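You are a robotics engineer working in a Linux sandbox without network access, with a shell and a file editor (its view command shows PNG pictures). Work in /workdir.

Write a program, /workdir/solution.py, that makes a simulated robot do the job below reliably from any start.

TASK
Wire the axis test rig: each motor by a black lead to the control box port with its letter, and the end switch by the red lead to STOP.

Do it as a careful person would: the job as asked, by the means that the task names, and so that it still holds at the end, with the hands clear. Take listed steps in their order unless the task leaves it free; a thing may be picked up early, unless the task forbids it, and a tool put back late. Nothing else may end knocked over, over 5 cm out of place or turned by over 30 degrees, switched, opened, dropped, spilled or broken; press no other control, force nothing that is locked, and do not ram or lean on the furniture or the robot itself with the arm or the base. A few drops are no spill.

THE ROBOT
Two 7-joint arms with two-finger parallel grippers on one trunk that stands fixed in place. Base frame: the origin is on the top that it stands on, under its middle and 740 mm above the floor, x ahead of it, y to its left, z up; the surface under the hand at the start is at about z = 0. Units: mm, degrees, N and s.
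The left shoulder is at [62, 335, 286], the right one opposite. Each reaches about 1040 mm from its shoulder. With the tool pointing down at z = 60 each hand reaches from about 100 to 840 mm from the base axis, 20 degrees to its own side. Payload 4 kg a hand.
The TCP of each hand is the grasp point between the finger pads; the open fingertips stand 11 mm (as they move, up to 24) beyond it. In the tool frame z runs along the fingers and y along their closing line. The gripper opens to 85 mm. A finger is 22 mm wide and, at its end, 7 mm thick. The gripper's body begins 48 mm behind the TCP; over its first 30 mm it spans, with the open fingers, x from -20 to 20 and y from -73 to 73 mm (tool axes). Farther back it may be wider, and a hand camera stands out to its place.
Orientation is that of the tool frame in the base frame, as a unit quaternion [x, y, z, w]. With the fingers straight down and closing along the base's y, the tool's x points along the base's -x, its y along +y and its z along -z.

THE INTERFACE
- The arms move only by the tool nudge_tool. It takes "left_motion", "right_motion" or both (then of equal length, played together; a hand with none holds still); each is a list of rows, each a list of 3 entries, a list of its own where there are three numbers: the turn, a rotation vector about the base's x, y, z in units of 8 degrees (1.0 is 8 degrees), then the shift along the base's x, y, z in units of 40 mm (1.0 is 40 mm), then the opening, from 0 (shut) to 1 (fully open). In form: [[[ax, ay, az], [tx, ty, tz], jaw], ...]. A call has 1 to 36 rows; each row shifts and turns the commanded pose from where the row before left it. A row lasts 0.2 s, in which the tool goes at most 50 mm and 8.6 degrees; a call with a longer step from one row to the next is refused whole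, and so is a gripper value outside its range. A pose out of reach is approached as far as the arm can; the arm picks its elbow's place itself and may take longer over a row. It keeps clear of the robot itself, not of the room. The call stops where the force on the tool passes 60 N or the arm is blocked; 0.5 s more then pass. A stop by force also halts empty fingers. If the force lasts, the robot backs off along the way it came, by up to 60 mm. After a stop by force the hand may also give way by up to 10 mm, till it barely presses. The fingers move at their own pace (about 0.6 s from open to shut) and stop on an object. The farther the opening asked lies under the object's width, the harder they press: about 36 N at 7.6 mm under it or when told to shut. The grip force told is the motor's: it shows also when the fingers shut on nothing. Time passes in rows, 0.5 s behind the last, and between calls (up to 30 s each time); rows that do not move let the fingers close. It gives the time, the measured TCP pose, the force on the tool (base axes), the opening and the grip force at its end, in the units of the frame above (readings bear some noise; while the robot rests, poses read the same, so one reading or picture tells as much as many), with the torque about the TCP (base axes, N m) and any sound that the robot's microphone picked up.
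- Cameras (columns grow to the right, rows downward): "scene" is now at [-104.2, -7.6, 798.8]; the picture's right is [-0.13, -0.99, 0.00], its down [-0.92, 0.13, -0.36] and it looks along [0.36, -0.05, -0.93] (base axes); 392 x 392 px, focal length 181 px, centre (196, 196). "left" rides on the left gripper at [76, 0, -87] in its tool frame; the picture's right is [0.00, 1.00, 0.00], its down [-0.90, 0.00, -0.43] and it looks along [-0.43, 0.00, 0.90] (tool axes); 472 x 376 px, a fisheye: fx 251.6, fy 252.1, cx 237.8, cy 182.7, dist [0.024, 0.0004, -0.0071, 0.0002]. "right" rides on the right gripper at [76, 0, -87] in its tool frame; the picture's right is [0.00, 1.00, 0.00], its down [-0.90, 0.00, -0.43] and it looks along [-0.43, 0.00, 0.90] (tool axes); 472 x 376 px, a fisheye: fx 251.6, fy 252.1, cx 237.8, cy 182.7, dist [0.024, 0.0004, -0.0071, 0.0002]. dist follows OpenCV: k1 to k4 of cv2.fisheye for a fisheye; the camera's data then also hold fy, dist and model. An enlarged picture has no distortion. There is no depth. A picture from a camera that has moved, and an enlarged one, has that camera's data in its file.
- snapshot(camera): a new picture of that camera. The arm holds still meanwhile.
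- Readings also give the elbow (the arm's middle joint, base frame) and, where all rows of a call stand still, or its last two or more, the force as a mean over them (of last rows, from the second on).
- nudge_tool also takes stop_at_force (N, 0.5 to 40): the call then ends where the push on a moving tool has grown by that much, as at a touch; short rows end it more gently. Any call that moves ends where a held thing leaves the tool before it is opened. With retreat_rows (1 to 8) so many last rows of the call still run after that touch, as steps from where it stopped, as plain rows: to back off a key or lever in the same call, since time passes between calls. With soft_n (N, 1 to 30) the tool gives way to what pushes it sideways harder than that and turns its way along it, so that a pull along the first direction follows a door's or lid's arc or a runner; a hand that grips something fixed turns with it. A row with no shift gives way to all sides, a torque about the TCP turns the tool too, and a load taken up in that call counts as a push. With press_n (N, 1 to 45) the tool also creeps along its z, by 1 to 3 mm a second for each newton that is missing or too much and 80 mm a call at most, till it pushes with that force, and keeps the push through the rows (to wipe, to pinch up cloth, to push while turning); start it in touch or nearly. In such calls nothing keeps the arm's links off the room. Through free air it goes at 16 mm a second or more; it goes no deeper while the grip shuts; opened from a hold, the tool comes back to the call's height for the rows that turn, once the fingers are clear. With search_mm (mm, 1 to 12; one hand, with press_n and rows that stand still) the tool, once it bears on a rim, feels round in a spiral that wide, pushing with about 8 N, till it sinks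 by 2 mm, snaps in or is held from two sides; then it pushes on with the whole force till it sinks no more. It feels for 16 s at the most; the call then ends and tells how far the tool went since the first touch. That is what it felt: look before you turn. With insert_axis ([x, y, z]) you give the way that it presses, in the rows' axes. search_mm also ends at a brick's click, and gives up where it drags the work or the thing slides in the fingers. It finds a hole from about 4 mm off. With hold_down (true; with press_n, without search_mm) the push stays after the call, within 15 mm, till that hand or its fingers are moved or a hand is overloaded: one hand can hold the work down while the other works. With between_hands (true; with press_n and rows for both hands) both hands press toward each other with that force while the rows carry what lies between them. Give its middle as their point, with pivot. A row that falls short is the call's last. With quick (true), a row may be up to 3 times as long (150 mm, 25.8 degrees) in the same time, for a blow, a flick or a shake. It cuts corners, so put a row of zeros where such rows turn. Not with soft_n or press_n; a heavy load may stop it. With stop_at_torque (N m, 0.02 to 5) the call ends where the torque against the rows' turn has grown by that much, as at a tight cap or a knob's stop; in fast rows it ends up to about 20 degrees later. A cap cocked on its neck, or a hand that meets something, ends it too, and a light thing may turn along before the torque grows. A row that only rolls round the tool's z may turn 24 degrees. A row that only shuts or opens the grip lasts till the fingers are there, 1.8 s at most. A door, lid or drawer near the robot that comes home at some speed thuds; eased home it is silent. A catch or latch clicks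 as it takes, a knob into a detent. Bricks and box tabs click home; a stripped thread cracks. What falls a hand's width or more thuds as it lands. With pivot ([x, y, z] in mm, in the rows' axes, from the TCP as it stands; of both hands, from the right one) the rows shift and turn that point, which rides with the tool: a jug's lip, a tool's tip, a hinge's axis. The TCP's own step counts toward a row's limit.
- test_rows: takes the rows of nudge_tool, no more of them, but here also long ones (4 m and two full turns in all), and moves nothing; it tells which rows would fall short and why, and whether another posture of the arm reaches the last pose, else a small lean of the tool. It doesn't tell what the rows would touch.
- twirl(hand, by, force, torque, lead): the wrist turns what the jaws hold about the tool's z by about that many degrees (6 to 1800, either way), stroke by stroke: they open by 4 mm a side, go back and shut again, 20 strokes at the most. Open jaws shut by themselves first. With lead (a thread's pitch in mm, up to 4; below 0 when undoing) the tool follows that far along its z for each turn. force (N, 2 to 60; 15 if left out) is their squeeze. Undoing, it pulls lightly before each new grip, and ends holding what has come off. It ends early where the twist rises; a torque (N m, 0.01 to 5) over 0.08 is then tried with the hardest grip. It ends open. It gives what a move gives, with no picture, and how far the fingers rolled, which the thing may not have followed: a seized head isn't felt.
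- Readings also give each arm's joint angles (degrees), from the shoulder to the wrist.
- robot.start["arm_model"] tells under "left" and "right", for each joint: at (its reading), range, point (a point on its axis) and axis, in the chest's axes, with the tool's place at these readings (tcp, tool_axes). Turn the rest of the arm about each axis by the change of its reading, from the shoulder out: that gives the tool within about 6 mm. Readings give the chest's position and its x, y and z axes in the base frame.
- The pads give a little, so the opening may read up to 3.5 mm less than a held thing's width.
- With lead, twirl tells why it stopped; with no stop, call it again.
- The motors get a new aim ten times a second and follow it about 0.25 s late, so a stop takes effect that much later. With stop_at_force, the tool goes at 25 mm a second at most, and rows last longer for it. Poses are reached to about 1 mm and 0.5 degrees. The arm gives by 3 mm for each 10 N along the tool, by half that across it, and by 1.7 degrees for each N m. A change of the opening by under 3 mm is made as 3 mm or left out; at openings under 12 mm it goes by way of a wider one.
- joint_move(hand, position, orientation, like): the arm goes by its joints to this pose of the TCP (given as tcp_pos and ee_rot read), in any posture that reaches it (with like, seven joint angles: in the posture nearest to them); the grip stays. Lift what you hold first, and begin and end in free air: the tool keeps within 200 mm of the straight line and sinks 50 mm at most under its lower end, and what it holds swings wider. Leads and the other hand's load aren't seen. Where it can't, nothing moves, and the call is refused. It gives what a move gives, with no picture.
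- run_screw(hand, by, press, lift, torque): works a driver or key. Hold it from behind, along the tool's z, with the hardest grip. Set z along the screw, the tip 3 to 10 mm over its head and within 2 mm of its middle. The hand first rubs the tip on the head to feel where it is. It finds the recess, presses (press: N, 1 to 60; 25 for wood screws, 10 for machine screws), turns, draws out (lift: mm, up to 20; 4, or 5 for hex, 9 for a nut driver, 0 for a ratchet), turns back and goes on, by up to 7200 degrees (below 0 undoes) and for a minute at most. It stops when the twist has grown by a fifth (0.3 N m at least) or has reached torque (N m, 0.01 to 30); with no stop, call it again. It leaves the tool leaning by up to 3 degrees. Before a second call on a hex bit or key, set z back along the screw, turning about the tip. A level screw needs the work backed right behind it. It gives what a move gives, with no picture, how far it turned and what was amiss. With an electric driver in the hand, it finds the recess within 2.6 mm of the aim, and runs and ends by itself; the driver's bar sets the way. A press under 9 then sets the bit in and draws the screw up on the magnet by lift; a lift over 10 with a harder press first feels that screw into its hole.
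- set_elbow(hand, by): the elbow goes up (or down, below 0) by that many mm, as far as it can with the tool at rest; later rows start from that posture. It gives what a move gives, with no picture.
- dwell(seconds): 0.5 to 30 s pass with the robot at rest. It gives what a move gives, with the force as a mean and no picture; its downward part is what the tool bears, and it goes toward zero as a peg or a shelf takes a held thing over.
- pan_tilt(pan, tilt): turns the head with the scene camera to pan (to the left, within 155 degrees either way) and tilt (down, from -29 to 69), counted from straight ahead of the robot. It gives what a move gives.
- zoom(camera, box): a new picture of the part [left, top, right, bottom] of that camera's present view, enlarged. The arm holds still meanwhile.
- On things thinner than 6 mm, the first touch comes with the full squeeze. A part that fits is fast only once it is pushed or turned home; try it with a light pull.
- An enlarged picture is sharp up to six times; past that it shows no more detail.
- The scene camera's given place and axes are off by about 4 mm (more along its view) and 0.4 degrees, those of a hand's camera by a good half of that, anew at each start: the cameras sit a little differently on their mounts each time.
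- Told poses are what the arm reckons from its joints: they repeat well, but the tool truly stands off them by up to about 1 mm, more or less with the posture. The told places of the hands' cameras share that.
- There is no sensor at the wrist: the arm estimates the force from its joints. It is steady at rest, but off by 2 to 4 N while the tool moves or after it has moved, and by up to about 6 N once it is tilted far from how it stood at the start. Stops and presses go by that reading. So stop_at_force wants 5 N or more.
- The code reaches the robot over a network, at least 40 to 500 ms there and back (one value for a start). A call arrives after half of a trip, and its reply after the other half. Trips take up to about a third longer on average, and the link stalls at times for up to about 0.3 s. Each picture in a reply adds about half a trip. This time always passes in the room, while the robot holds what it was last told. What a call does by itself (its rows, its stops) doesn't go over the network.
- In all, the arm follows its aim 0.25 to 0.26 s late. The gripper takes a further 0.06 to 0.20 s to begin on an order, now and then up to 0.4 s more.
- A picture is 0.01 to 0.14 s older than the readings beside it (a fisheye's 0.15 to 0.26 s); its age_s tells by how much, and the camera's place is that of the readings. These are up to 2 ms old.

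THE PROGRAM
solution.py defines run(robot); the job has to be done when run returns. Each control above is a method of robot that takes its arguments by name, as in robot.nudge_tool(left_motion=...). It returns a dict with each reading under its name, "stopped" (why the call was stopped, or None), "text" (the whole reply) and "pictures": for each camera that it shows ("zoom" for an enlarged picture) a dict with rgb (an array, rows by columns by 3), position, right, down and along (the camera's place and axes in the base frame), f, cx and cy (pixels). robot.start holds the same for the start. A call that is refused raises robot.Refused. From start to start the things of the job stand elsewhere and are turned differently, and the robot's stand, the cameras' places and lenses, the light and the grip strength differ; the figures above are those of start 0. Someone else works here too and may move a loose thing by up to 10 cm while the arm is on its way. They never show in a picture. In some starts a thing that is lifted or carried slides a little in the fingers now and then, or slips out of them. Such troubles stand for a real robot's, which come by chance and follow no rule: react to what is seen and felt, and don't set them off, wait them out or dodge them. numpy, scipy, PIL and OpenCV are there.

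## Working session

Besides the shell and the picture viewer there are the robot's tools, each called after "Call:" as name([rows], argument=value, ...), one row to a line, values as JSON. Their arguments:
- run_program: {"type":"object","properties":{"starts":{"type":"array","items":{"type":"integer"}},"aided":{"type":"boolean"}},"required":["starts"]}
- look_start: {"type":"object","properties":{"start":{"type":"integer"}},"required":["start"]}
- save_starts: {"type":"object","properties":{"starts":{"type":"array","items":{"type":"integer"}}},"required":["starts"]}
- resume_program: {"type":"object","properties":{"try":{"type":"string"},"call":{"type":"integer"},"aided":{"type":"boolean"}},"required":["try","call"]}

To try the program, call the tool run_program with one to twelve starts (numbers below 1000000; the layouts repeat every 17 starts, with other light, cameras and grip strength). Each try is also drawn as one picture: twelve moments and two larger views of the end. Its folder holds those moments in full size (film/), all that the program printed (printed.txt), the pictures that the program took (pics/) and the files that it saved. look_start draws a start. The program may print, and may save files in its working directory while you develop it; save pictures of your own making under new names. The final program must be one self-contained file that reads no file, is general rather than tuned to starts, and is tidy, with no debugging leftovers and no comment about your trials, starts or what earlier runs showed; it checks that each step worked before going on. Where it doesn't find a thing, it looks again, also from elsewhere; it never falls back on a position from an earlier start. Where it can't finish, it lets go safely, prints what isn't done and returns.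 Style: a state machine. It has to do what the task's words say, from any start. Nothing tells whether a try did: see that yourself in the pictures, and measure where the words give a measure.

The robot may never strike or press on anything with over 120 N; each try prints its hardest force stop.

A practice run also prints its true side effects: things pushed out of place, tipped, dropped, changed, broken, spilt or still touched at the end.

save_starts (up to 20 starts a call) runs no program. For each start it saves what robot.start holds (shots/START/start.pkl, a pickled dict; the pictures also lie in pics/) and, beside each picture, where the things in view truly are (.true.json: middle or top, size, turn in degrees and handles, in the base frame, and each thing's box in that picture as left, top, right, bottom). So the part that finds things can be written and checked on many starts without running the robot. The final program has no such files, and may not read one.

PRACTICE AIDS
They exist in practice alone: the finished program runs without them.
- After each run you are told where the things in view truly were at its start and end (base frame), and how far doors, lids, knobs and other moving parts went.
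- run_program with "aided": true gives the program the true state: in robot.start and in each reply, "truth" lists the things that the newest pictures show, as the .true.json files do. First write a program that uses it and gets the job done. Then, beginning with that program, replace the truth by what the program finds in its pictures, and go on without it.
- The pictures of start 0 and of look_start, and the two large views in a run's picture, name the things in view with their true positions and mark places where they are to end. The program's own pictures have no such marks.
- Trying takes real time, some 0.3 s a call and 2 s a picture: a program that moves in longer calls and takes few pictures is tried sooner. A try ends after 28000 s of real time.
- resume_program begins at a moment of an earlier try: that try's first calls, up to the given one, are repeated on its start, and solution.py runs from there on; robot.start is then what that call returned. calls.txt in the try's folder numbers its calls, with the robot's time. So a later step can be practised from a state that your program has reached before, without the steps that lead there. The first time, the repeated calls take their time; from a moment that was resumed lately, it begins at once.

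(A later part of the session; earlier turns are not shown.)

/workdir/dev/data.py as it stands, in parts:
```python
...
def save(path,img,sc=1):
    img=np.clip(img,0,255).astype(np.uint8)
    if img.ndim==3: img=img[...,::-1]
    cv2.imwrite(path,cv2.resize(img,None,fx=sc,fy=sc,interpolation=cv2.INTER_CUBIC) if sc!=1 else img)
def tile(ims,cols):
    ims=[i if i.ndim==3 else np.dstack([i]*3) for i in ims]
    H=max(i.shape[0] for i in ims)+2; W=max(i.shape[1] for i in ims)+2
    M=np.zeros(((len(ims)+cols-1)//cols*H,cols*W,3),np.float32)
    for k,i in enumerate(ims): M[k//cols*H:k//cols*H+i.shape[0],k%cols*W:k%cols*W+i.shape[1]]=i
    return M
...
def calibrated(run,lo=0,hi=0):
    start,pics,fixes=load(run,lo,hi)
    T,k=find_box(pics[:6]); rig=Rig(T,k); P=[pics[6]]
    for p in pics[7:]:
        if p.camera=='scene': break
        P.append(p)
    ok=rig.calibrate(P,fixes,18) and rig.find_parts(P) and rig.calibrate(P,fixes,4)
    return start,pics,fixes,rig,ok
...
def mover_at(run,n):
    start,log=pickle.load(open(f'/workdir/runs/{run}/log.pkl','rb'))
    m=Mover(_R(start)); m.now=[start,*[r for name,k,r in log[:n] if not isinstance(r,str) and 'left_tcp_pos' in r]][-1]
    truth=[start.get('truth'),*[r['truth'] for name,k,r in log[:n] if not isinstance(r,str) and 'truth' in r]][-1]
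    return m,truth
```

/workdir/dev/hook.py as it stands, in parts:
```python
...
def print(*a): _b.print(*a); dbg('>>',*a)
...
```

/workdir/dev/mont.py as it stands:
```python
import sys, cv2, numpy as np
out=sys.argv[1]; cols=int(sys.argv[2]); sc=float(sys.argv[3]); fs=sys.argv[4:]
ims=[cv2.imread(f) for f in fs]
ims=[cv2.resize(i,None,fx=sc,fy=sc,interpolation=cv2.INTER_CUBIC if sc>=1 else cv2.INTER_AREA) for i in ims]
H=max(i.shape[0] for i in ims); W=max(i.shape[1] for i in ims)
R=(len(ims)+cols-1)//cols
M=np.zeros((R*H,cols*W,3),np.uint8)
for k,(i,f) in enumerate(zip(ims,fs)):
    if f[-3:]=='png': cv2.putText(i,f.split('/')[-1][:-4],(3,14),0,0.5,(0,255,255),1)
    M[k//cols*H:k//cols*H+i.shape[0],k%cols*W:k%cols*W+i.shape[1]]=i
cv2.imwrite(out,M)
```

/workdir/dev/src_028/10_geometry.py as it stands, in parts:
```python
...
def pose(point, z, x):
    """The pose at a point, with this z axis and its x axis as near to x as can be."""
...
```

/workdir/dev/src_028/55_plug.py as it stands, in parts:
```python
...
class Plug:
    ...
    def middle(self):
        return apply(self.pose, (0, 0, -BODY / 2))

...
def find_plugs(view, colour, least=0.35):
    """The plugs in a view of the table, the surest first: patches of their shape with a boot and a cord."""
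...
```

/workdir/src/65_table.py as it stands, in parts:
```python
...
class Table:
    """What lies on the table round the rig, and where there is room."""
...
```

```bash
cd /workdir; cat src/60_plan.py; cat dev/hook.py dev/st.sh dev/dn.py dev/sub.py dev/build.sh
```

```text
# ---------------------------------------------------------------- planning
# A lying plug is picked up by its front, from above, by the giver. The taker then grips its rear
# from behind, so that it can push the plug straight down. A plug's grip frame is its own frame,
# rolled so that y lies along the fingers' closing line.

FINGERTIP = 23.5  # beyond the TCP, at the openings used for plugs
TAKEN = step((0, 0, -32))  # the taker's tool in the grip frame
BACKED = step((0, 0, -60))  # from there to where the taker begins
RETREAT = step((20, 0, -40))  # the giver's way out
HOVER = 30.0  # a plug's front face over its socket, before it goes in
HIGH = 410.0  # a lead that is held by one plug at this height hangs clear of everything
HANG = 265.0  # how far the other plug hangs below it
CRUMPLED = 190.0  # a lead that hangs less than this is pulled straight
TETHER = 240.0  # how far a plug may be carried from the seated one at its cord's other end


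@dataclass
class Anchor:
    """Where the cord leaves a seated plug, and how far from there its other plug may go."""
    point: np.ndarray
    reach: float


@dataclass
class Grip:
    """A plug in a hand."""
    hand: str
    colour: str
    frame: np.ndarray  # the grip frame in the tool frame
    roll: float  # 0 if the fingers press on the narrow sides, 90 if on the wide ones
    resting: np.ndarray  # a tool pose in which the plug would rest on the table

    @property
    def plug(self):
        return self.frame @ step(turn=(0, 0, self.roll))

    @property
    def width(self):
        return THICK if self.roll else WIDE[self.colour]


@dataclass
class Pick:
    """A way to pick a plug up."""
    worth: float
    hand: str
    plug: Plug
    grasp: np.ndarray
    posture: np.ndarray  # over the grasp
    by_front: bool


def lying_grip(hand, plug, tool):
    """The grip that a hand at that pose would have on a lying plug."""
    level = pose(plug.pose[:3, 3], plug.pose[:3, 2], -tool[:3, 2])
    return Grip(hand, plug.colour, inv(tool) @ level, 90 * (abs(plug.pose[:3, 1] @ level[:3, 0]) > 0.707), tool)


def rear_grip(hand, colour, frame, roll):
    """The grip of a hand that holds a plug from behind; it would lay the plug down leaning."""
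    aslant = pose((0, 0, 0), heading(0) - 0.9 * UP, UP)
    return Grip(hand, colour, frame, roll, moved(aslant, UP * (4 - apply(aslant @ frame, (0, 0, TONGUE))[2])))


def opening_for(plug, tool):
    """How wide the fingers open to come down on a plug."""
    return np.abs(tool[:3, 1] @ plug.pose[:3, :3]) @ (THICK, WIDE[plug.colour], BODY) + 9


def grasps(plug, by_front, floor=1.3):
    """Tool poses for picking a plug up, with the fingertips that high at least, and how good each is.

    Only a grasp by the front leaves room for the other hand; the others serve to lay the plug elsewhere.
    The fingers lean toward a pair of faces: shut across its edges, a plug would jam."""
    level = pose(plug.pose[:3, 3], plug.pose[:3, 2], UP)
    twist = (np.degrees(np.arctan2(*plug.pose[:3, 0] @ level[:3, 1::-1])) + 90) % 180 - 90
    twist -= 90 * np.sign(twist) * (abs(twist) > 38)
    level = level @ step(turn=(0, 0, np.clip(twist, -28, 28)))
    shapes = (itertools.product((0,), (0, -9, 9, -17, 17), (0, -8, 8)) if by_front else
              itertools.product((0, 180, -20, 160, 20, 200), (0, -15, 15, -30, 30, -45, 45), (0, -14, 14, -28, 28)))
    poses, worth = [], []
    for yaw, pitch, roll in shapes:
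        T = (level @ pose((0, 0, -3 if by_front else -BODY / 2), (-1, 0, 0), (0, 0, 1))
             @ step(turn=(roll, pitch, 0)) @ step(turn=(0, 0, yaw)))
        T = T @ step((8 if by_front else 11 * T[2, 0], 0, -19.5))
        tips = [[x, side * (opening_for(plug, T) / 2 + 4), FINGERTIP] for x in (-10, 10) for side in (-1, 1)]
        short = max(0, floor - apply(T, tips)[:, 2].min())
        poses.append(T @ step((0, 0, -short)))
        worth.append(-abs(pitch) / 40 - abs(roll) / 15 - 0.7 * (yaw % 180 > 0) - (short / 5) ** 2)
    return np.array(poses), np.array(worth)


def pick_path(grasp, anchor):
    """Down to a grasp and up again: high with a free lead, a little with one that is plugged in."""
    over = grasp @ step((0, 0, -70))
    return [over, grasp, over, moved(over, UP * (HIGH - over[2, 3] if anchor is None else 10))]


def side_path(seat):
    """From a seated plug sideways out of its cord's arch."""
    return [seat @ step((28, 0, -18)), seat @ step((63, 0, -43))]


def meeting_poses(giver, anchor):
    """Grip frames at which a plug can change hands: it points aslant down, toward the giver's side."""
    if anchor is None:
        spots = [(x, y, HIGH) for x in (280, 400, 520) for y in (-160, 0, 160)]
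    else:
        spots = [anchor.point + anchor.reach * (away * heading(a) + rise * UP)
                 for away, rise in ((0.3, 0.6), (0.58, 0.48)) for a in range(0, 360, 45)]
    return np.array([pose(spot, heading(SIDE[giver] * yaw) - UP * np.tan(np.radians(dip)), UP)
                     for spot in spots for yaw in range(0, 181, 30) for dip in (35, 55)])


def cord_worth(paths, frame, anchor):
    """Below 0 where the cord would wind round a finger, and far below where it would be pulled."""
    if anchor is None:
        return np.zeros(len(paths))
    toward = anchor.point - apply(paths @ frame, [[0, 0, -BODY - BOOT]])[..., 0, :]
    span = norm(toward, axis=-1)
    local = (toward[..., None, :] @ paths[..., :3, :3])[..., 0, :]
    behind = local[..., 0] if frame[0, 2] < -0.5 else -local[..., 0]
    winding = np.abs(np.degrees(np.arctan2(local[..., 1], 25 + behind)))
    taut = span.max(1) > np.maximum(anchor.reach, span[:, 0] + 5)
    return -np.maximum(winding.max(1) - 60, 0) / 100 - 9 * taut


def carry_corners(start, hover, anchor, drop):
    """The taker's way to a socket. With a free lead it first goes to the drop, where the plug that hangs
    behind the fingers touches the table, and lays the cord out from there."""
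    if anchor is None:
        over = moved(hover, drop + 45 * hover[:3, 0] - hover[:3, 3])
        return [start, moved(over, UP * (HIGH - drop[2])), over, moved(hover, 10 * UP), hover]
    away = norm((hover[:3, 3] - anchor.point)[:2])
    rise = np.sqrt(max(0, (anchor.reach - 25) ** 2 - away ** 2)) + anchor.point[2]
    return [start, moved(hover, UP * np.clip(rise - hover[2, 3], 25, 110)), hover]


def drop_worth(hover, drop):
    """A lead is laid out best when it hangs on the side of the fingers that is away from the socket."""
    return 0 if drop is None else 0.25 * unit((hover[:3, 3] - drop)[:2]) @ hover[:2, 0]


def hover_poses(socket, plug):
    """The two tool poses that hold a plug, given in the tool frame, over a socket."""
    return np.array([socket @ pose(HOVER * UP, -UP, (way, 0, 0)) @ inv(plug) for way in (1, -1)])


class Planner:
    """Chooses grasps and handovers for a plug that is to go into a socket."""

    def __init__(self, mover, socket, anchor, drops):
        self.mover, self.socket, self.anchor, self.drops = mover, socket, anchor, drops
        self.parked = {hand: mover.balls(hand) for hand in HANDS}
        self.known = {}

    def branches(self, hand, T):
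        """The really different postures in which an arm can stand at a pose."""
        arm = self.mover.arms[hand]
        seeds = np.concatenate([self.mover.joints(hand), arm.seeds(T[None])[0]])
        q, miss = arm.solve(seeds, np.tile(T, (len(seeds), 1, 1)), 25)
        ease = self.mover.ease(hand, q, miss, self.parked[OTHER[hand]])
        kept = []
        for k in np.argsort(oddness(q) - ease):
            if ease[k] > 0 and all(np.abs(q[k] - other).max() > 1 for other in kept):
                kept.append(q[k])
        return kept[:3]

    def best_of(self, hand, trials, count):
        """Traces sets of paths, one to each meeting pose. Gives for each pose the best worth and trial,
        and the posture at the path's end."""
        best, which, last = np.full(count, -99.0), np.zeros(count, int), np.zeros((count, 7))
        for k, (q, paths, bonus) in enumerate(trials):
            end, ease = self.mover.trace(hand, np.tile(q, (count, 1)), paths, self.parked[OTHER[hand]])
            worth = ease + bonus - oddness(end)
            better = (ease > 0) & (worth > best)
            best[better], which[better], last[better] = worth[better], k, end[better]
        return best, which, last

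    def carries(self, hand, start, plug):
        """The ways from a pose to the socket that a hand may take, each with its drop, the best first."""
        hovers = hover_poses(self.socket, plug)
        options = [(carry_corners(start, hover, self.anchor, drop), long_way, drop,
                    bonus + drop_worth(hover, drop) - 0.3 * long_way)
                   for hover in hovers for bonus, drop in self.drops for long_way in (False, True)]
        ways = np.array([sketch(corners, (12, 2, 2, 2), long_way) for corners, long_way, _, _ in options])
        paths = np.concatenate([ways, moved(ways[:, -1:], -HOVER * UP)], 1)
        _, ease = self.mover.try_out(hand, paths)
        worth = ease + [bonus for *_, bonus in options] + cord_worth(ways, plug, self.anchor)
        return [(route(*options[k][:2]), options[k][2]) for k in np.argsort(-worth) if ease[k] > 0 and worth[k] > -5]

    def takings(self, taker, roll):
        """For each meeting pose: how well the taker gets from there to the socket, and its posture there."""
        if (taker, roll) not in self.known:
            starts = meeting_poses(OTHER[taker], self.anchor) @ TAKEN
            hovers = hover_poses(self.socket, inv(TAKEN) @ step(turn=(0, 0, roll)))
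            seats = moved(hovers, -HOVER * UP)
            postures = [self.branches(taker, seat) for seat in seats]
            for bonus, drop in self.drops:
                trials = []
                for hover, seat, branches in zip(hovers, seats, postures):
                    ways = np.array([sketch(carry_corners(T, hover, self.anchor, drop), (9, 2, 2, 2)) for T in starts])
                    paths = np.concatenate([np.tile(seat, (len(ways), 1, 1, 1)), ways[:, ::-1],
                                            (starts @ BACKED)[:, None]], 1)
                    worth = bonus + drop_worth(hover, drop) + cord_worth(ways, inv(TAKEN), self.anchor)
                    trials += [(q, paths, worth) for q in branches]
                worth, _, q = self.best_of(taker, trials, len(starts))
                self.known[taker, roll] = worth, q
                if np.mean(worth > -5) > 0.1:
                    break
        return self.known[taker, roll]

    def meetings(self, grip, postures, lead_in):
        """The handovers open to a giver that begins in one of these postures and first follows a path.

        Each is a worth, the giver's first posture, its way on from the path, and the taker's posture."""
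        giver, taker = grip.hand, OTHER[grip.hand]
        goals = meeting_poses(giver, self.anchor) @ inv(grip.frame)
        taking, taker_q = self.takings(taker, grip.roll)
        goals, taker_q, taking = (values[taking > -5] for values in (goals, taker_q, taking))
        if not len(goals):
            return []
        trials = []
        for long_way in (False, True):
            ways = np.array([sketch([lead_in[-1], T], (12,), long_way) for T in goals])
            paths = np.concatenate([np.tile(lead_in, (len(ways), 1, 1, 1)), ways,
                                    np.stack([goals @ RETREAT, goals], 1)], 1)
            trials += [(q, paths, cord_worth(ways, grip.frame, self.anchor) - 0.3 * long_way) for q in postures]
        giving, which, q = self.best_of(giver, trials, len(goals))
        apart = norm(self.mover.arms[giver].balls(q)[:, :, None] - self.mover.arms[taker].balls(taker_q)[:, None],
                     axis=-1) - RADII - RADII[:, None]
        over_things = np.max([box_distance(T, half + [0, 0, 500], goals[:, :3, 3]) < 20
                              for T, half in self.mover.things], axis=0)
        worth = np.where(apart.min((1, 2)) > 25, giving + taking - 0.4 * over_things, -99)
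        return [(worth[k], trials[which[k]][0], route([lead_in[-1], goals[k]], which[k] >= len(postures)), taker_q[k])
                for k in np.argsort(-worth)[:12] if worth[k] > -5]

    def pick(self, hand, plug, by_front, tries):
        """The best way for a hand to pick a plug up, or None.

        After failed tries the grasp is varied, and every other time the fingers stay over the cords."""
        poses, bonus = grasps(plug, by_front, (1.3, 4.5)[tries % 2])
        bonus += 0.3 * min(tries, 4) * np.random.default_rng(tries).random(len(bonus))
        paths = np.array([sketch(pick_path(T, self.anchor), (1, 1, 4)) for T in poses])
        begin, _, worth = self.mover.postures(hand, paths)
        for k in np.argsort(-worth - bonus + 99 * (worth <= 0))[:min(2, np.sum(worth > 0))]:
            if not by_front:
                return Pick(worth[k] + bonus[k], hand, plug, poses[k], begin[k], by_front)
            found = self.meetings(lying_grip(hand, plug, poses[k]), self.branches(hand, paths[k, 0]), paths[k])
            if found:
                return Pick(found[0][0] + bonus[k], hand, plug, poses[k], found[0][1], by_front)
        return None

# ======== development hook (not part of the final program)
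import builtins as _b
_dbg=open('debug.txt','w',buffering=1)
def dbg(*a): _b.print(*a,file=_dbg)
def print(*a): _b.print(*a); dbg('>>',*a)
import pickle as _pickle, time as _time, traceback as _tb
class _Rec:
    def __init__(s, robot):
        s._r=robot; s.Refused=robot.Refused; s.start=robot.start; s.log=[]; s.n=0; s.truth=robot.start.get('truth')
    def __getattr__(s, name):
        def call(**k):
            s.n+=1; t0=_time.process_time()
            try: r=getattr(s._r,name)(**k)
            except s.Refused as e:
                s.log.append((name,k,str(e))); dbg(f'  #{s.n} {name} REFUSED {e}'); raise
            s.log.append((name,k,r)); s.truth=r.get('truth',s.truth)
            h='left' if 'left_motion' in k or k.get('hand')=='left' else 'right'
            if name=='test_rows': dbg(f'  #{s.n} test {h} {r["text"][:170]}')
            elif 'time' in r:
                ex=[l[:150] for l in r['text'].split('\n') if not l.startswith(('left_','right_','chest','head','time')) and 'allow a turn' not in l]; ex=[l[:70] if l.startswith('stopped') else l for l in ex]
                o={a:b for a,b in k.items() if a in('press_n','search_mm','stop_at_force')}
                dbg(f"  #{s.n} {name[:5]} {h[0]} {o or ''} t{r['time']} p{r[h+'_tcp_pos']} F{r[h+'_force']} w{r[h+'_gripper_width']} q{[round(x) for x in r[h+'_joint angles']]} {ex or ''}")
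            else: dbg(f"  #{s.n} {name} {k.get('camera')}")
            return r
        return call
_shown=[]
def show(pictures,plug=None):
    for p in pictures:
        im=np.clip(p.rgb,0,255).astype(np.uint8).copy()
        if plug is not None:
            try:
                for u in p.project(outline(p,plug.pose,plug.colour)[0]): cv2.circle(im,tuple(np.round(u*16).astype(int)),22,(0,255,0),-1,cv2.LINE_AA,4)
            except Exception: pass
        im=cv2.resize(im,(280,280),interpolation=cv2.INTER_AREA)
        cv2.putText(im,f'{_REC[0].n} {p.camera[0]} '+(f'{plug.score:.2f}' if plug else ''),(2,14),0,.5,(255,255,0),1)
        cv2.imwrite(f'v{len(_shown):03d}_{_REC[0].n}.jpg',im[...,::-1]); _shown.append(1)
def show_held(pictures,grip,T,score):
    for p in pictures:
        size=280; c=p.project(apply(T,(0,0,-9))); r=p.f*26/norm(apply(T,(0,0,-9))-p.eye); s=size/2/r
        M=np.array([[s,0,size/2-s*c[0]],[0,s,size/2-s*c[1]]])
        im=cv2.warpAffine((np.sqrt(np.clip(p.rgb,0,255)/255)*255).astype(np.uint8),M,(size,size),flags=cv2.INTER_CUBIC)
        sh=HeldShape(grip.colour,grip.roll); spots,along,out,radius,weight,side=sh.lines
        eye=apply(inv(T),p.eye); normal=unit(np.cross(along,spots-eye))
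        points=spots+radius*normal*np.clip((normal*out).sum(-1,keepdims=True),-1,1)
        hid=np.any([hidden_by(*so,eye,spots+(radius+.15)*out) for so in sh.solids],axis=0)
        for u in p.project(apply(T,points[~hid])): cv2.circle(im,tuple(np.round((M@np.r_[u,1])*16).astype(int)),18,(0,255,0),-1,cv2.LINE_AA,4)
        cv2.putText(im,f'{_REC[0].n} {p.camera[0]} {score:.2f}',(2,14),0,.5,(255,255,0),1)
        cv2.imwrite(f'v{len(_shown):03d}_{_REC[0].n}.jpg',im[...,::-1]); _shown.append(1)
def show_pinches(p,options):
    im=np.clip(p.rgb,0,255).astype(np.uint8).copy()
    for k,(w,T) in enumerate(options[::18]):
        a=p.project(apply(T,[[0,-9,FINGERTIP-3],[0,9,FINGERTIP-3]])).round().astype(int)
        cv2.line(im,tuple(a[0].tolist()),tuple(a[1].tolist()),(0,255,0) if k==0 else (255,255,0) if k<4 else (0,120,255),2)
    im=cv2.resize(im,(280,280),interpolation=cv2.INTER_AREA)
    cv2.putText(im,f'{_REC[0].n} {p.camera[0]}',(2,14),0,.5,(255,255,0),1)
    cv2.imwrite(f'v{len(_shown):03d}_{_REC[0].n}.jpg',im[...,::-1]); _shown.append(1)
_REC=[None]
def dbg_hang(hang,pictures,points):
    show(pictures)
    ts=[np.array(t['centre'])-points[0] for t in (_REC[0].truth or []) if t['name'].endswith('plug')]
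    ts=[t for t in ts if t[2]<-25 and norm(t[:2])<150 and t[2]>-345]
    dbg('HANG',hang,'true',ts)
_fits=[]
def _spy(name):
    fn=globals()[name]
    def call(*a):
        r=fn(*a)
        if name=='fit_held' and a[4]!=SLID: return r
        ps=[dict(camera=p.camera,rgb=p.rgb.astype(np.uint8),pose=p.pose,f=p.f,middle=p.middle,fingers=p.fingers) for p in a[0]]
        _fits.append((name,_REC[0].n,ps,[x if not isinstance(x,list) else [(q.colour,q.pose,q.score) for q in x] for x in a[1:]],(r.colour,r.pose,r.score) if isinstance(r,Plug) else (a[1],*r),_REC[0].truth))
        return r
    globals()[name]=call
for _n in ('fit_held','measure_plug'): _spy(_n)
_run=run
def run(robot):
    np.set_printoptions(precision=1,suppress=True,linewidth=200)
    rec=_Rec(robot); t0=_time.process_time(); _REC[0]=rec
    try: _run(rec)
    except BaseException: print(_tb.format_exc())
    finally:
        _pickle.dump((robot.start,rec.log),open('log.pkl','wb')); _pickle.dump(_fits,open('fits.pkl','wb'))
        print('cpu',round(_time.process_time()-t0,1),'calls',rec.n)
#!/bin/bash
# states of a run with call numbers
awk '/^  #/{n=substr($1,2)} /^STATE/{printf "%s:%s ",n,$2} /^>>/{printf "[%s] ",substr($0,4,60)} END{print ""}' /workdir/runs/$1/debug.txt | sed 's/hand_over/ho/g; s/survey/sv/g; s/[0-9]*:choose //g; s/[0-9]*:recover //g; s/aim_plug/aim/g; s/measure/me/g; s/pick_up/pu/g; s/present/pr/g; s/insert/in/g; s/release/rel/g'
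# dn.py run first last : debug views whose call number lies in the range
import sys,re,subprocess,glob,cv2,numpy as np
run,a,b=sys.argv[1],int(sys.argv[2]),int(sys.argv[3]); cols=int(sys.argv[4]) if len(sys.argv)>4 else 6
fs=sorted(glob.glob(f'/workdir/runs/{run}/v*.jpg'))
fs=[f for f in fs if '_' in f.split('/')[-1] and a<=int(f.split('_')[-1][:-4])<=b] if '_' in fs[0].split('/')[-1] else fs[a:b]
subprocess.run(['python','/workdir/dev/mont.py','/workdir/dev/a.png',str(cols),'1']+fs)
def sub(p,*pairs):
    p='/workdir/src/'+p; s=open(p).read()
    for a,b in pairs:
        if isinstance(a,tuple):
            assert s.count(a[0])==1,(p,a,s.count(a[0]))
            i=s.index(a[0]); j=s.index(a[1],i) if a[1] else len(s); s=s[:i]+b+s[j:]
        else:
            assert s.count(a)==1,(p,a,s.count(a)); s=s.replace(a,b)
    open(p,'w').write(s)
#!/bin/bash
cd /workdir; cat src/*.py dev/hook.py > solution.py; python -c "import solution" && rm -f debug.txt
```

```bash
cd /workdir; for s in 17 26 30; do echo == $s; dev/st.sh 028_start$s; done; ls runs/028_start30 | head -80; tail -5 runs/028_start30/printed.txt
```

```text
== 17
:find_rig 56:sv 64:me 72:pu 85:pr 87:size_up 94:ho 114:carry 124:aim 127:in 136:rel 140:sv 151:me 159:pu 169:pr 171:ho [ho: the plug has slid too far in the fingers] 182:lay_down 192:sv 202:me 210:pu 223:pr 225:ho 245:carry 247:aim 250:in 259:rel 263:sv 274:me 282:pu 292:pr 294:size_up 301:ho 321:carry 330:aim 333:in 342:aim 345:in [in: the plug does not go in] 359:lay_down 369:sv 379:me 387:pu 397:pr 399:size_up 406:ho 427:carry 437:aim 440:in 446:rel 450:sv 461:me 469:pu 479:pr 481:ho 502:carry 504:aim 507:in 513:rel 517:sv 527:me [me: the plug's outline is unclear] 540:sv 548:me [me: the plug's outline is unclear] 561:sv 569:me [me: the plug's outline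 is unclear] 582:sv 590:me [me: the plug's outline is unclear] 603:sv 611:me [me: the plug's outline is unclear] 624:sv 632:me [me: the plug's outline is unclear] 645:sv 653:me [me: the plug's outline is unclear] 666:sv 674:me [me: the plug's outline is unclear] 687:sv 695:me [me: the plug's outline is unclear] 708:sv 716:me [me: the plug's outline is unclear] 729:sv 737:me [me: the plug's outline is unclear] 750:sv 758:me [me: the plug's outline is unclear] 771:sv 779:me [me: the plug's outline is unclear] 792:sv [Not done: 4 plugs are not in their sockets.] [cpu 290.1 calls 800] 
== 26
:find_rig 49:sv 57:me 65:pu 75:pr 78:size_up 85:ho 105:carry 114:aim 117:in 127:rel 131:sv 142:me 150:pu 160:pr 162:ho 183:carry 185:aim 188:in 195:rel 199:sv 210:me 218:pu 228:pr 230:size_up 237:ho 257:carry 267:aim 270:in 279:aim 282:in 292:rel 296:sv 307:search 341:me 349:pu 359:pr 361:ho 382:carry 384:aim 387:in 398:rel 402:sv 412:me 420:pu 430:lay_down [lay_down: there is no place that the left arm can get to] 430:lay_down [lay_down: there is no place that the left arm can get to] 430:lay_down 441:sv 452:me 460:pu 470:pr 472:size_up 479:ho 499:carry 508:aim 511:sweep 514:aim 517:in 524:rel 528:sv 538:search [choose: no white plug is to be had] 574:sv 582:search [choose: no white plug is to be had] 617:sv 625:search [choose: no white plug is to be had] 661:sv 669:search [choose: no white plug is to be had] 705:sv 713:search [choose: no white plug is to be had] [Not done: 3 plugs are not in their sockets.] [cpu 159.8 calls 749] 
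== 30
:find_rig 49:sv 57:me 65:pu 75:pr 77:size_up 84:ho 105:carry 114:aim 117:in 125:rel 129:sv 140:me 148:pu 158:pr 160:ho 181:carry 183:aim 186:in 193:rel 197:sv 208:me 216:pu 226:pr 228:size_up 235:ho 256:carry 265:aim 268:in 275:rel 279:sv 290:me 298:pu 308:pr 310:ho 331:carry 333:aim 336:in 344:rel 348:sv 359:me 367:pu 377:pr 379:size_up 386:ho 406:carry 416:aim 419:in 430:aim 433:in [in: the plug does not go in] 449:lay_down 460:sv 471:me 479:pu 489:pr 491:size_up 498:ho 519:carry 528:aim 531:in 537:rel 541:sv 552:me 560:pu 570:pr 572:ho 
calls.txt
debug.txt
film
film.png
pics
printed.txt
solution.py
v000_57.jpg
v001_65.jpg
v002_65.jpg
v003_84.jpg
v004_84.jpg
v005_90.jpg
v006_90.jpg
v007_99.jpg
v008_99.jpg
v009_116.jpg
v010_140.jpg
v011_148.jpg
v012_148.jpg
v013_166.jpg
v014_166.jpg
v015_175.jpg
v016_175.jpg
v017_185.jpg
v018_208.jpg
v019_216.jpg
v020_216.jpg
v021_235.jpg
v022_235.jpg
v023_241.jpg
v024_241.jpg
v025_250.jpg
v026_250.jpg
v027_267.jpg
v028_290.jpg
v029_298.jpg
v030_298.jpg
v031_316.jpg
v032_316.jpg
v033_325.jpg
v034_325.jpg
v035_335.jpg
v036_359.jpg
v037_367.jpg
v038_367.jpg
v039_386.jpg
v040_386.jpg
v041_391.jpg
v042_391.jpg
v043_400.jpg
v044_400.jpg
v045_418.jpg
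v046_432.jpg
v047_471.jpg
v048_479.jpg
v049_479.jpg
v050_498.jpg
v051_498.jpg
v052_504.jpg
v053_504.jpg
v054_513.jpg
v055_513.jpg
v056_530.jpg
v057_552.jpg
v058_560.jpg
v059_560.jpg
v060_578.jpg
v061_578.jpg
insert: the plug does not go in
```

```bash
cd /workdir; cat src/50_rig.py; cat dev/data.py
```

```text
# ---------------------------------------------------------------- the rig
# In the rig's frame x runs along the row of ports and y points from the motors to the control box.

RIG_HALF = np.array([150.0, 95.0, 34.0])
PORTS = np.array([[x, 67.0, 56.0] for x in (-90, -30, 30, 90)])
PART_ROW = {"white": np.array([0, -19.0, 68.0]), "red": np.array([0, -29.0, 50.0])}
PORT_LETTER, PART_LETTER = (39.0, 56.0), (-83.5, 12.0)  # y and z of the letters
SLOT = {"white": (6.6, 13.6), "red": (6.6, 10.6)}
FINE = 1 / 3  # mm in a cell of a close view


@dataclass(eq=False)
class Socket:
    colour: str
    spot: np.ndarray
    filled: bool = False


def find_box(pictures):
    """The rig's pose and the place of the red port in its row, from pictures of the whole table."""
    view = TopView(pictures, TABLE_MIDDLE + PORTS[0, 2] * UP, TABLE_HALF, 2)
    size = (int(18 / view.pitch),) * 2
    white, red = (cv2.blur(view.marks[colour], size) for colour in ("white", "red"))
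    turns = np.array([step(turn=(0, 0, yaw)) for yaw in np.arange(0, 360, 1.0)])
    gaps = (PORTS[1:] + PORTS[:-1]) / 2
    motors = np.linspace([-125, -30, 0], [125, -30, 0], 20)
    best = 0.25, None, None
    for cell in peaks(red, 20 / view.pitch, 0.3)[:40]:
        for k in range(len(PORTS)):
            ports, between, row = (view.at(white, view.points[cell] + apply(turns, spots - PORTS[k]))
                                   for spots in (np.delete(PORTS, k, 0), gaps, motors))
            score = ports.min(1) + 0.3 * ports.mean(1) - between.max(1) + row.mean(1) - 0.3
            if score.max() > best[0]:
                T = turns[score.argmax()]
                best = score.max(), moved(T, (view.points[cell] - apply(T, PORTS[k])) * [1, 1, 0]), k
    return best[1:]


def slot_scores(picture, T, colour, reach):
    """How well a slot shows at each cell round pose T, and those cells' places."""
    x, y = np.meshgrid(np.arange(-8, 8.1, FINE), np.arange(-10, 10.1, FINE))
    outside = np.maximum(np.abs(x) - SLOT[colour][0] / 2, np.abs(y) - SLOT[colour][1] / 2)
    patch = picture.sample(grid(T, reach[0] + 8, reach[1] + 10, FINE))
    warmth = patch[..., 0] - 0.8 * patch[..., 2]
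    scores = cv2.matchTemplate(warmth, ramp(outside, -0.8, 0.8).astype(np.float32), cv2.TM_CCOEFF_NORMED)
    points = grid(T, *reach, FINE)
    return scores * picture.sees(points, margin=10), points


def find_slot(picture, T, colour, reach):
    """The pixel of the middle of the slot that lies near pose T, if it shows clearly."""
    scores, points = slot_scores(picture, T, colour, (reach, reach))
    top = scores > scores.max() - 0.04
    if scores.max() < 0.85 or top.sum() != top[1:-1, 1:-1].sum():
        return None
    return picture.project(np.average(points[top], axis=0, weights=scores[top] - scores.max() + 0.04))


def miss(picture, socket, pixel, rig_pose):
    """By how many mm a slot that was seen at a pixel is off its place."""
    point = apply(rig_pose, socket.spot)
    return (picture.project(point) - pixel) * norm(point - picture.eye) / picture.f


def letter_shape(picture, T, bright):
    """The letter at pose T, cut out and brought to one size."""
    points = grid(T, 11, 11, FINE)
    if not picture.sees(points[::6, ::6]).all():
        return None
    grey = picture.sample(points).mean(-1)
    low, high = np.percentile(grey[15:-15, 15:-15], (4, 96))
    ink = ramp(grey, low, high) if bright else 1 - ramp(grey, low, high)
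    labels, count = ndimage.label(ink > 0.62)
    rim = np.r_[labels[0], labels[-1], labels[:, 0], labels[:, -1]]
    sizes = np.where(np.isin(np.arange(count + 1), np.r_[0, rim]), 0, np.bincount(labels.ravel()))
    cut = ndimage.find_objects(labels)[sizes.argmax() - 1] if sizes.max() * FINE ** 2 > 20 else None
    if cut is None or min(ink[cut].shape) * FINE < 7:
        return None
    shape = cv2.GaussianBlur(cv2.resize(ink[cut], (24, 24)), (0, 0), 1)
    return unit((shape - shape.mean()).ravel())


class Rig:
    """Where the rig and its sockets are."""

    def __init__(self, T, red_port):
        self.pose = T
        self.ports = [Socket("red" if k == red_port else "white", spot.copy()) for k, spot in enumerate(PORTS)]
        self.parts = []

    @property
    def body(self):
        return self.pose @ step((0, 0, RIG_HALF[2])), RIG_HALF

    def at(self, socket):
        return self.pose @ step(socket.spot)

    def sightings(self, pictures, reach):
        found = [(picture, socket, find_slot(picture, self.at(socket), socket.colour, reach))
                 for picture in pictures for socket in self.ports + self.parts if not socket.filled]
        return [sighting for sighting in found if sighting[2] is not None]

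    def find_parts(self, pictures):
        """Finds the sockets of the three motors and the switch along their rows."""
        self.parts = []
        for colour, count in (("white", 3), ("red", 1)):
            row = self.pose @ step(PART_ROW[colour])
            scores = np.sort([slot_scores(picture, row, colour, (140, 6))[0] for picture in pictures], axis=0)
            spots = grid(step(PART_ROW[colour]), 140, 6, FINE)
            cells = peaks(scores[len(pictures) // 2:].mean(0), 30 / FINE, 0.7)[:count]
            self.parts += [Socket(colour, spots[cell]) for cell in cells]
        return len(self.parts) == len(self.ports)

    def calibrate(self, pictures, fixes, reach):
        """Fits the rig's pose, its sockets and the cameras' mounts to the slots in many pictures."""
        seen = self.sightings(pictures, reach)
        if len(seen) < (8 if fixes else 3):
            return False
        start, spots = self.pose, np.reshape([socket.spot for socket in self.parts], (-1, 3))
        # For each camera: the error of its mount, and that of the arm which carries it.
        errors = [[4, 4, 6] + [0.4] * 3 + [0.01] * 6 if camera == "scene" else
                  [2.5] * 3 + [0.25] * 3 + [0.8] * 3 + [0.15] * 3 for camera in fixes]
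        spread = np.r_[30, 30, 3, 10, np.ravel(errors), [3] * spots.size]

        def misses(scaled):
            rig, cameras, shifts = np.split(scaled * spread, [4, 4 + np.size(errors)])
            self.pose = start @ step(rig[:3], (0, 0, rig[3]))
            for socket, spot in zip(self.parts, spots + shifts.reshape(-1, 3)):
                socket.spot = spot
            poses = {}
            for camera, (mount, arm) in zip(fixes, cameras.reshape(-1, 2, 2, 3)):
                fixes[camera], poses[camera] = step(*mount), self.pose @ step(*arm)
            off = [miss(*sighting, poses.get(sighting[0].camera, self.pose)) for sighting in seen]
            return np.r_[np.ravel(off) / 0.4, scaled]

        best = optimize.least_squares(misses, np.zeros(len(spread)), loss="soft_l1", ftol=1e-4).x
        return np.median(np.abs(misses(best))) < 2

    def emptied(self, pictures, count):
        """The sockets that were filled and now show their slots; if they are fewer than count, also
        those whose plugs show least."""
        def shows(socket):
            T = self.at(socket) @ pose(0.5 * UP, -UP, heading(0))
            return np.mean([fit_plug([picture], socket.colour, T, (1, 1, 0.5, 1, 1, 1), 2.5).score
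                            for picture in pictures]) - 0.15 * (socket.colour == "red")

        filled = [socket for socket in self.ports + self.parts if socket.filled]
        found = [socket for socket in filled
                 if any(find_slot(picture, self.at(socket), socket.colour, 3) is not None for picture in pictures)]
        if len(found) < count:
            found += sorted((socket for socket in filled if socket not in found), key=shows)[:count - len(found)]
        return found

    def stands_at(self, T):
        return norm((T - self.pose)[:2, 3]) < 9 and norm(turn_between(T, self.pose)) < 3.5

    def pairs(self, pictures):
        """Each port with the socket that its letter or colour names: the motors by their span, then the switch."""
        def shapes(socket, place, bright):
            T = self.pose @ step((socket.spot[0], *place))
            found = (letter_shape(picture, T, bright) for picture in pictures)
            return [shape for shape in found if shape is not None]

        ports, motors = ([s for s in row if s.colour == "white"] for row in (self.ports, self.parts))
        letters = [shapes(s, PORT_LETTER, True) for s in ports], [shapes(s, PART_LETTER, False) for s in motors]
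        if not all(letters[0] + letters[1]):
            return []
        alike = np.array([[np.median(np.inner(a, b)) for b in letters[1]] for a in letters[0]])
        order = alike.argmax(1)
        if len(set(order)) < len(motors) or alike.max(1).min() < 0.7:
            return []
        found = sorted(zip(ports, (motors[k] for k in order)), key=lambda pair: norm(pair[0].spot - pair[1].spot))
        return found + [tuple(s for s in self.ports + self.parts if s.colour == "red")]
import pickle, glob, time, sys
exec(''.join(open(f).read() for f in sorted(glob.glob('/workdir/src/*.py'))))
np.set_printoptions(precision=2,suppress=True,linewidth=200)
class FakeMover(Mover):
    def __init__(s, now): s.now=now
    def balls(s,h): return FakeMover.arms[h].balls(s.joints(h))
def load(run,lo=0,hi=1500):
    start,log=pickle.load(open(f'/workdir/runs/{run}/log.pkl','rb'))
    fixes={c:np.eye(4) for c in('scene','left','right')}
    pics=[]; now=start
    FakeMover.arms={h:Arm(start['arm_model'][h],np.array(start['chest position'])) for h in HANDS}
    for n,(name,k,r) in enumerate(log,1):
        if isinstance(r,str): continue
        if 'left_tcp_pos' in r: now=r
        if name=='zoom' and (n<60 or lo<=n<=hi):
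            m=FakeMover(now); p=Picture(k['camera'],r['pictures']['zoom'],fixes,m); p.raw=r['pictures']['zoom']
            p.n=n; p.truth=r.get('truth'); p.m=m; p.box=k['box']
            pics.append(p)
    return start,pics,fixes
def save(path,img,sc=1):
    img=np.clip(img,0,255).astype(np.uint8)
    if img.ndim==3: img=img[...,::-1]
    cv2.imwrite(path,cv2.resize(img,None,fx=sc,fy=sc,interpolation=cv2.INTER_CUBIC) if sc!=1 else img)
def tile(ims,cols):
    ims=[i if i.ndim==3 else np.dstack([i]*3) for i in ims]
    H=max(i.shape[0] for i in ims)+2; W=max(i.shape[1] for i in ims)+2
    M=np.zeros(((len(ims)+cols-1)//cols*H,cols*W,3),np.float32)
    for k,i in enumerate(ims): M[k//cols*H:k//cols*H+i.shape[0],k%cols*W:k%cols*W+i.shape[1]]=i
    return M
def overlay(p,plug,sc=1):
    im=np.clip(p.rgb,0,255).astype(np.uint8).copy()
    pts,n=outline(p,plug.pose,plug.colour)
    for u in p.project(pts): cv2.circle(im,tuple(np.round(u*16).astype(int)),20,(0,255,0),-1,cv2.LINE_AA,4)
    a=p.project(apply(plug.pose,[[0,0,-29],[0,0,8]]))
    for u in a: cv2.circle(im,tuple(np.round(u*16).astype(int)),40,(0,120,255),-1,cv2.LINE_AA,4)
    c=p.project(plug.middle); r=int(p.f*26/norm(plug.middle-p.eye))
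    im=cv2.resize(cv2.getRectSubPix(im,(2*r,2*r),tuple(map(float,c))),(int(200*sc),)*2,interpolation=cv2.INTER_AREA)
    cv2.putText(im,f'{p.n} {plug.score:.2f}',(2,12),0,.45,(255,255,0),1)
    return im
def load_fits(run,name='fit_held'):
    out=[]
    for nm,n,ps,args,res,truth in pickle.load(open(f'/workdir/runs/{run}/fits.pkl','rb')):
        if nm!=name: continue
        pics=[]
        for d in ps:
            p=Picture.__new__(Picture); p.camera=d['camera']; p.fixes={p.camera:np.eye(4)}; p.rgb=d['rgb'].astype(np.float32); p.told=d['pose']; p.f=d['f']; p.middle=d['middle']; p.fingers=d['fingers']; p.n=n; pics.append(p)
        out.append((n,pics,args,Plug(*res),truth))
    return out
def true_plug(truth,plug):
    c=apply(plug.pose,(0,0,-10.5)); ts=[t for t in truth if t['name'].endswith('plug')]
    return min(ts,key=lambda t:norm(t['centre']-c)) if ts else None
def wire(p,colour,roll,T,size=270,label=''):
    c=p.project(apply(T,(0,0,-9))); r=p.f*19/norm(apply(T,(0,0,-9))-p.eye); s=size/2/r
    M=np.array([[s,0,size/2-s*c[0]],[0,s,size/2-s*c[1]]])
    im=cv2.warpAffine((np.sqrt(np.clip(p.rgb,0,255)/255)*255).astype(np.uint8),M,(size,size),flags=cv2.INTER_CUBIC)
    sh=HeldShape(colour,roll); spots,along,out,radius,weight,side=sh.lines
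    eye=apply(inv(T),p.eye); normal=unit(np.cross(along,spots-eye))
    points=spots+radius*normal*np.clip((normal*out).sum(-1,keepdims=True),-1,1)
    points[...,2:]+=0.5*(norm(out,axis=1,keepdims=True)==1)*np.sign(eye[...,2:]-spots[:,2:])
    hid=np.any([hidden_by(*so,eye,spots+(radius+.15)*out) for so in sh.solids],axis=0)
    for u in p.project(apply(T,points[~hid])): cv2.circle(im,tuple(np.round((M@np.r_[u,1])*16).astype(int)),18,(0,255,0),-1,cv2.LINE_AA,4)
    cv2.putText(im,label,(2,12),0,.45,(255,255,0),1)
    return im
def calibrated(run,lo=0,hi=0):
    start,pics,fixes=load(run,lo,hi)
    T,k=find_box(pics[:6]); rig=Rig(T,k); P=[pics[6]]
    for p in pics[7:]:
        if p.camera=='scene': break
        P.append(p)
    ok=rig.calibrate(P,fixes,18) and rig.find_parts(P) and rig.calibrate(P,fixes,4)
    return start,pics,fixes,rig,ok
class _R:
    class Refused(Exception): pass
    def __init__(s,start): s.start=start
    def test_rows(s,**k): return {'text':'every row is in reach'}
def mover_at(run,n):
    start,log=pickle.load(open(f'/workdir/runs/{run}/log.pkl','rb'))
    m=Mover(_R(start)); m.now=[start,*[r for name,k,r in log[:n] if not isinstance(r,str) and 'left_tcp_pos' in r]][-1]
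    truth=[start.get('truth'),*[r['truth'] for name,k,r in log[:n] if not isinstance(r,str) and 'truth' in r]][-1]
    return m,truth
```

```bash
cd /workdir; python dev/dn.py 028_start17 515 640 6; grep -n -E "PLUGS|PICK|FIT lying" runs/028_start17/debug.txt | tail -42 | cut -c1-220; tail -8 runs/028_start30/calls.txt; tail -5 runs/028_start30/debug.txt | cut -c1-250
```

```text
625:PLUGS [([396.0, -396.0], 0.97), ([542.0, 70.0], 0.64), ([542.0, 103.0], 0.5), ([19.0, -22.0], 0.46)]
626:PICK right [ 395.5 -396.5    5.5] 1.1187896503036217 True
636:FIT lying 0.9722222222222222 [  -0.6   -0.3    0.7   -0.7   -0.3   -0.7    0.4   -0.9    0.   396.  -401.2    9.2]
717:PLUGS [([542.0, 70.0], 0.64), ([542.0, 103.0], 0.53), ([18.0, -22.0], 0.45)]
718:PICK left [542.5  70.    5.5] 0.8247235252271525 True
728:FIT lying 0.2972972972972973 [ -1.   -0.   -0.1   0.1   0.5  -0.9   0.   -0.9  -0.5 550.2  58.8   8.8]
748:PLUGS [([542.0, 72.0], 0.6), ([542.0, 103.0], 0.49), ([19.0, -22.0], 0.46)]
749:PICK left [542.5 103.    5.5] 0.9041570255954441 True
759:FIT lying 0.32894736842105265 [  0.1   0.6   0.8   1.   -0.   -0.2  -0.1   0.8  -0.6 552.1 124.4   7.3]
779:PLUGS [([542.0, 72.0], 0.61), ([542.0, 103.0], 0.5)]
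780:PICK left [542.5  71.5   5.5] 0.6973979422262058 True
790:FIT lying 0.30666666666666664 [ -0.9   0.    0.3  -0.3  -0.2  -0.9   0.   -1.    0.2 552.8  66.1  12.7]
810:PLUGS [([542.0, 70.0], 0.64), ([542.0, 103.0], 0.51), ([19.0, -22.0], 0.47)]
811:PICK left [542.5 103.    5.5] 0.6969099673426595 True
821:FIT lying 0.2676056338028169 [  1.   -0.1   0.2   0.1  -0.4  -0.9   0.2   0.9  -0.4 551.2 124.    8.8]
841:PLUGS [([542.0, 70.0], 0.66), ([542.0, 103.0], 0.5)]
842:PICK left [542.5  70.    5.5] 0.9374641692471146 True
852:FIT lying 0.2876712328767123 [ -1.    0.   -0.1   0.1  -0.2  -1.   -0.1  -1.    0.2 549.6  64.1  11.2]
872:PLUGS [([542.0, 70.0], 0.63), ([542.0, 103.0], 0.49)]
873:PICK left [542.5 103.    5.5] 1.061124306145034 True
883:FIT lying 0.3157894736842105 [  0.9  -0.    0.4   0.3  -0.6  -0.8   0.2   0.8  -0.5 550.4 123.9   9.2]
903:PLUGS [([542.0, 70.0], 0.64), ([542.0, 103.0], 0.5), ([18.0, -22.0], 0.46)]
904:PICK right [542.5  70.    5.5] 2.120454547405354 False
914:FIT lying 0.35000000000000003 [  1.    0.    0.   -0.    0.8  -0.5  -0.    0.5   0.8 548.7  86.5  20.8]
934:PLUGS [([542.0, 70.0], 0.64), ([542.0, 103.0], 0.5), ([18.0, -22.0], 0.45)]
935:PICK right [542.5  70.    5.5] 2.991707547607386 False
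945:FIT lying 0.32894736842105265 [ -1.   -0.    0.3  -0.3  -0.2  -0.9   0.1  -1.    0.2 548.1  67.   12.8]
965:PLUGS [([542.0, 70.0], 0.63), ([542.0, 103.0], 0.5), ([18.0, -22.0], 0.45)]
966:PICK left [542.5  70.    5.5] 1.2982552279222828 True
976:FIT lying 0.2535211267605634 [  0.9  -0.    0.5  -0.4  -0.5   0.8   0.2  -0.9  -0.5 550.2  60.3   8.9]
996:PLUGS [([542.0, 70.0], 0.63), ([542.0, 103.0], 0.52), ([19.0, -22.0], 0.46)]
997:PICK left [542.5  70.    5.5] 1.6468048263509538 True
1007:FIT lying 0.3561643835616438 [ -1.    0.1  -0.   -0.   -0.5  -0.9  -0.1  -0.9   0.5 549.9  65.3  16.8]
1027:PLUGS [([542.0, 70.0], 0.63), ([542.0, 103.0], 0.49)]
1028:PICK left [542.5  70.    5.5] 1.082751639965778 True
1038:FIT lying 0.3780487804878049 [ -1.   -0.   -0.    0.   -0.1  -1.    0.   -1.    0.1 550.2  65.9   9.4]
1058:PLUGS [([542.0, 70.0], 0.64), ([542.0, 103.0], 0.49), ([19.0, -22.0], 0.45)]
1059:PICK right [542.5 103.    5.5] 1.7715749542206647 False
1069:FIT lying 0.36585365853658536 [ -1.   -0.2   0.   -0.1   0.4  -0.9   0.2  -0.9  -0.4 550.7  63.7   8.3]
1089:PLUGS [([542.0, 70.0], 0.64), ([542.0, 103.0], 0.5), ([18.0, -22.0], 0.47)]
1090:PICK right [542.5 103.    5.5] 2.9511005396485928 False
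1100:FIT lying 0.43820224719101125 [  1.    0.    0.1   0.1   0.6  -0.8  -0.1   0.8   0.6 547.1 135.3  32.6]
580 1184.8 s nudge_tool
581 1186.0 s nudge_tool
582 1187.2 s nudge_tool
583 1187.3 s test_rows
584 1189.7 s nudge_tool
585 1190.8 s dwell
586 1191.0 s zoom
587 1191.1 s zoom
  #583 test left every row is in reach
  #584 nudge l {'stop_at_force': 9} t1189.7 p[246.9, 378.4, 245.1] F[-0.1, 0.3, -2.2] w27.5 q[-42, 7, 9, 123, -22, 79, -28] 
  #585 dwell r  t1190.8 p[247.2, 297.7, 229.1] F[-2.5, -1.1, 0.2] w10.7 q[26, 47, -60, 108, -46, -15, 85] 
  #586 zoom right
  #587 zoom left
```

View /workdir/dev/a.png

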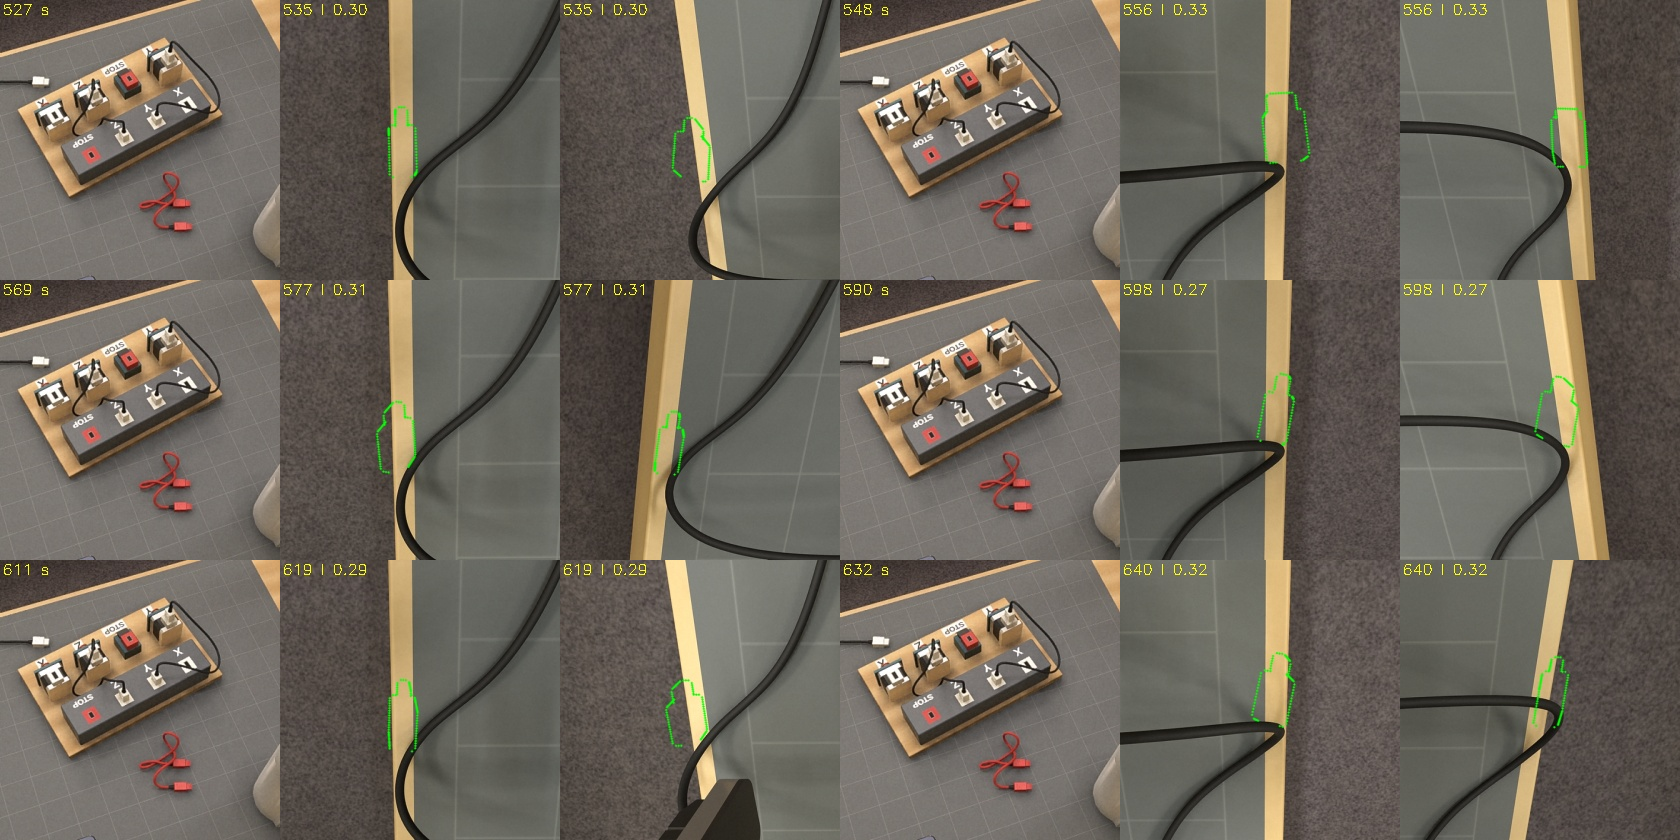

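```bash
cd /workdir; cat > dev/t30.py <<'EOF'
exec(open('/workdir/dev/data.py').read())
start,pics,fixes,rig,ok=calibrated('028_start17',517,527)
P=[p for p in pics if p.n>=517 and p.camera=='scene'][:6]
print([p.n for p in P]); print(rig.pose[:3,3])
m,truth=mover_at('028_start17',527)
print([(t['name'],np.round(t['centre'])) for t in truth])
tb=Table(P,rig,m)
print([(p.middle.round(),round(p.score,2)) for p in find_plugs(tb.view,'white',0.1)][:12])
v=tb.view
f=lambda a: a.transpose(1,0,*range(2,a.ndim))[::-1,::-1]
save('dev/a.png',tile([f(v.rgb)[:330,150:650],255*f(v.marks['white'])[:330,150:650],255*f(v.marks['black'])[:330,150:650],255*f(v.seen*1.0)[:330,150:650]],2),1.6)
EOF
timeout 300 python dev/t30.py
```

```text
[521, 522, 523, 524, 525, 526]
[ 352.9  -158.27    0.47]
[('black motor lead', array([ 320., -272.,   79.])), ('motor plug', array([ 293., -200.,   67.])), ('motor plug', array([ 392., -260.,   79.])), ('black motor lead', array([497.,  80.,  27.])), ('motor plug', array([465., -42.,   6.])), ('black motor lead', array([ 324., -107.,   73.])), ('motor plug', array([ 282., -142.,   67.])), ('motor plug', array([ 365., -119.,   79.])), ('red switch lead', array([ 178., -171.,   13.])), ('switch plug', array([ 164., -193.,    6.])), ('switch plug', array([ 126., -181.,    6.])), ('folded orange t-shirt', array([401., 613.,  31.])), ('folded orange t-shirt', array([395., 606.,  10.])), ('orange t-shirt', array([256., 393.,  30.])), ('yellow towel', array([ 253., -606.,   19.])), ('blue fuse', array([ 272., -766.,   16.]))]
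[(array([542.,  70.,   8.]), np.float64(0.64)), (array([542., 103.,   8.]), np.float64(0.53)), (array([ 18., -22.,   8.]), np.float64(0.45)), (array([20., 26.,  8.]), np.float64(0.42)), (array([284., 494.,   8.]), np.float64(0.39)), (array([649., 206.,   8.]), np.float64(0.27)), (array([526., 568.,   8.]), np.float64(0.26)), (array([262., 478.,   8.]), np.float64(0.25)), (array([542., 142.,   8.]), np.float64(0.25)), (array([ 316., -514.,    8.]), np.float64(0.25)), (array([472., -35.,   8.]), np.float64(0.24)), (array([ 340., -536.,    8.]), np.float64(0.22))]
```

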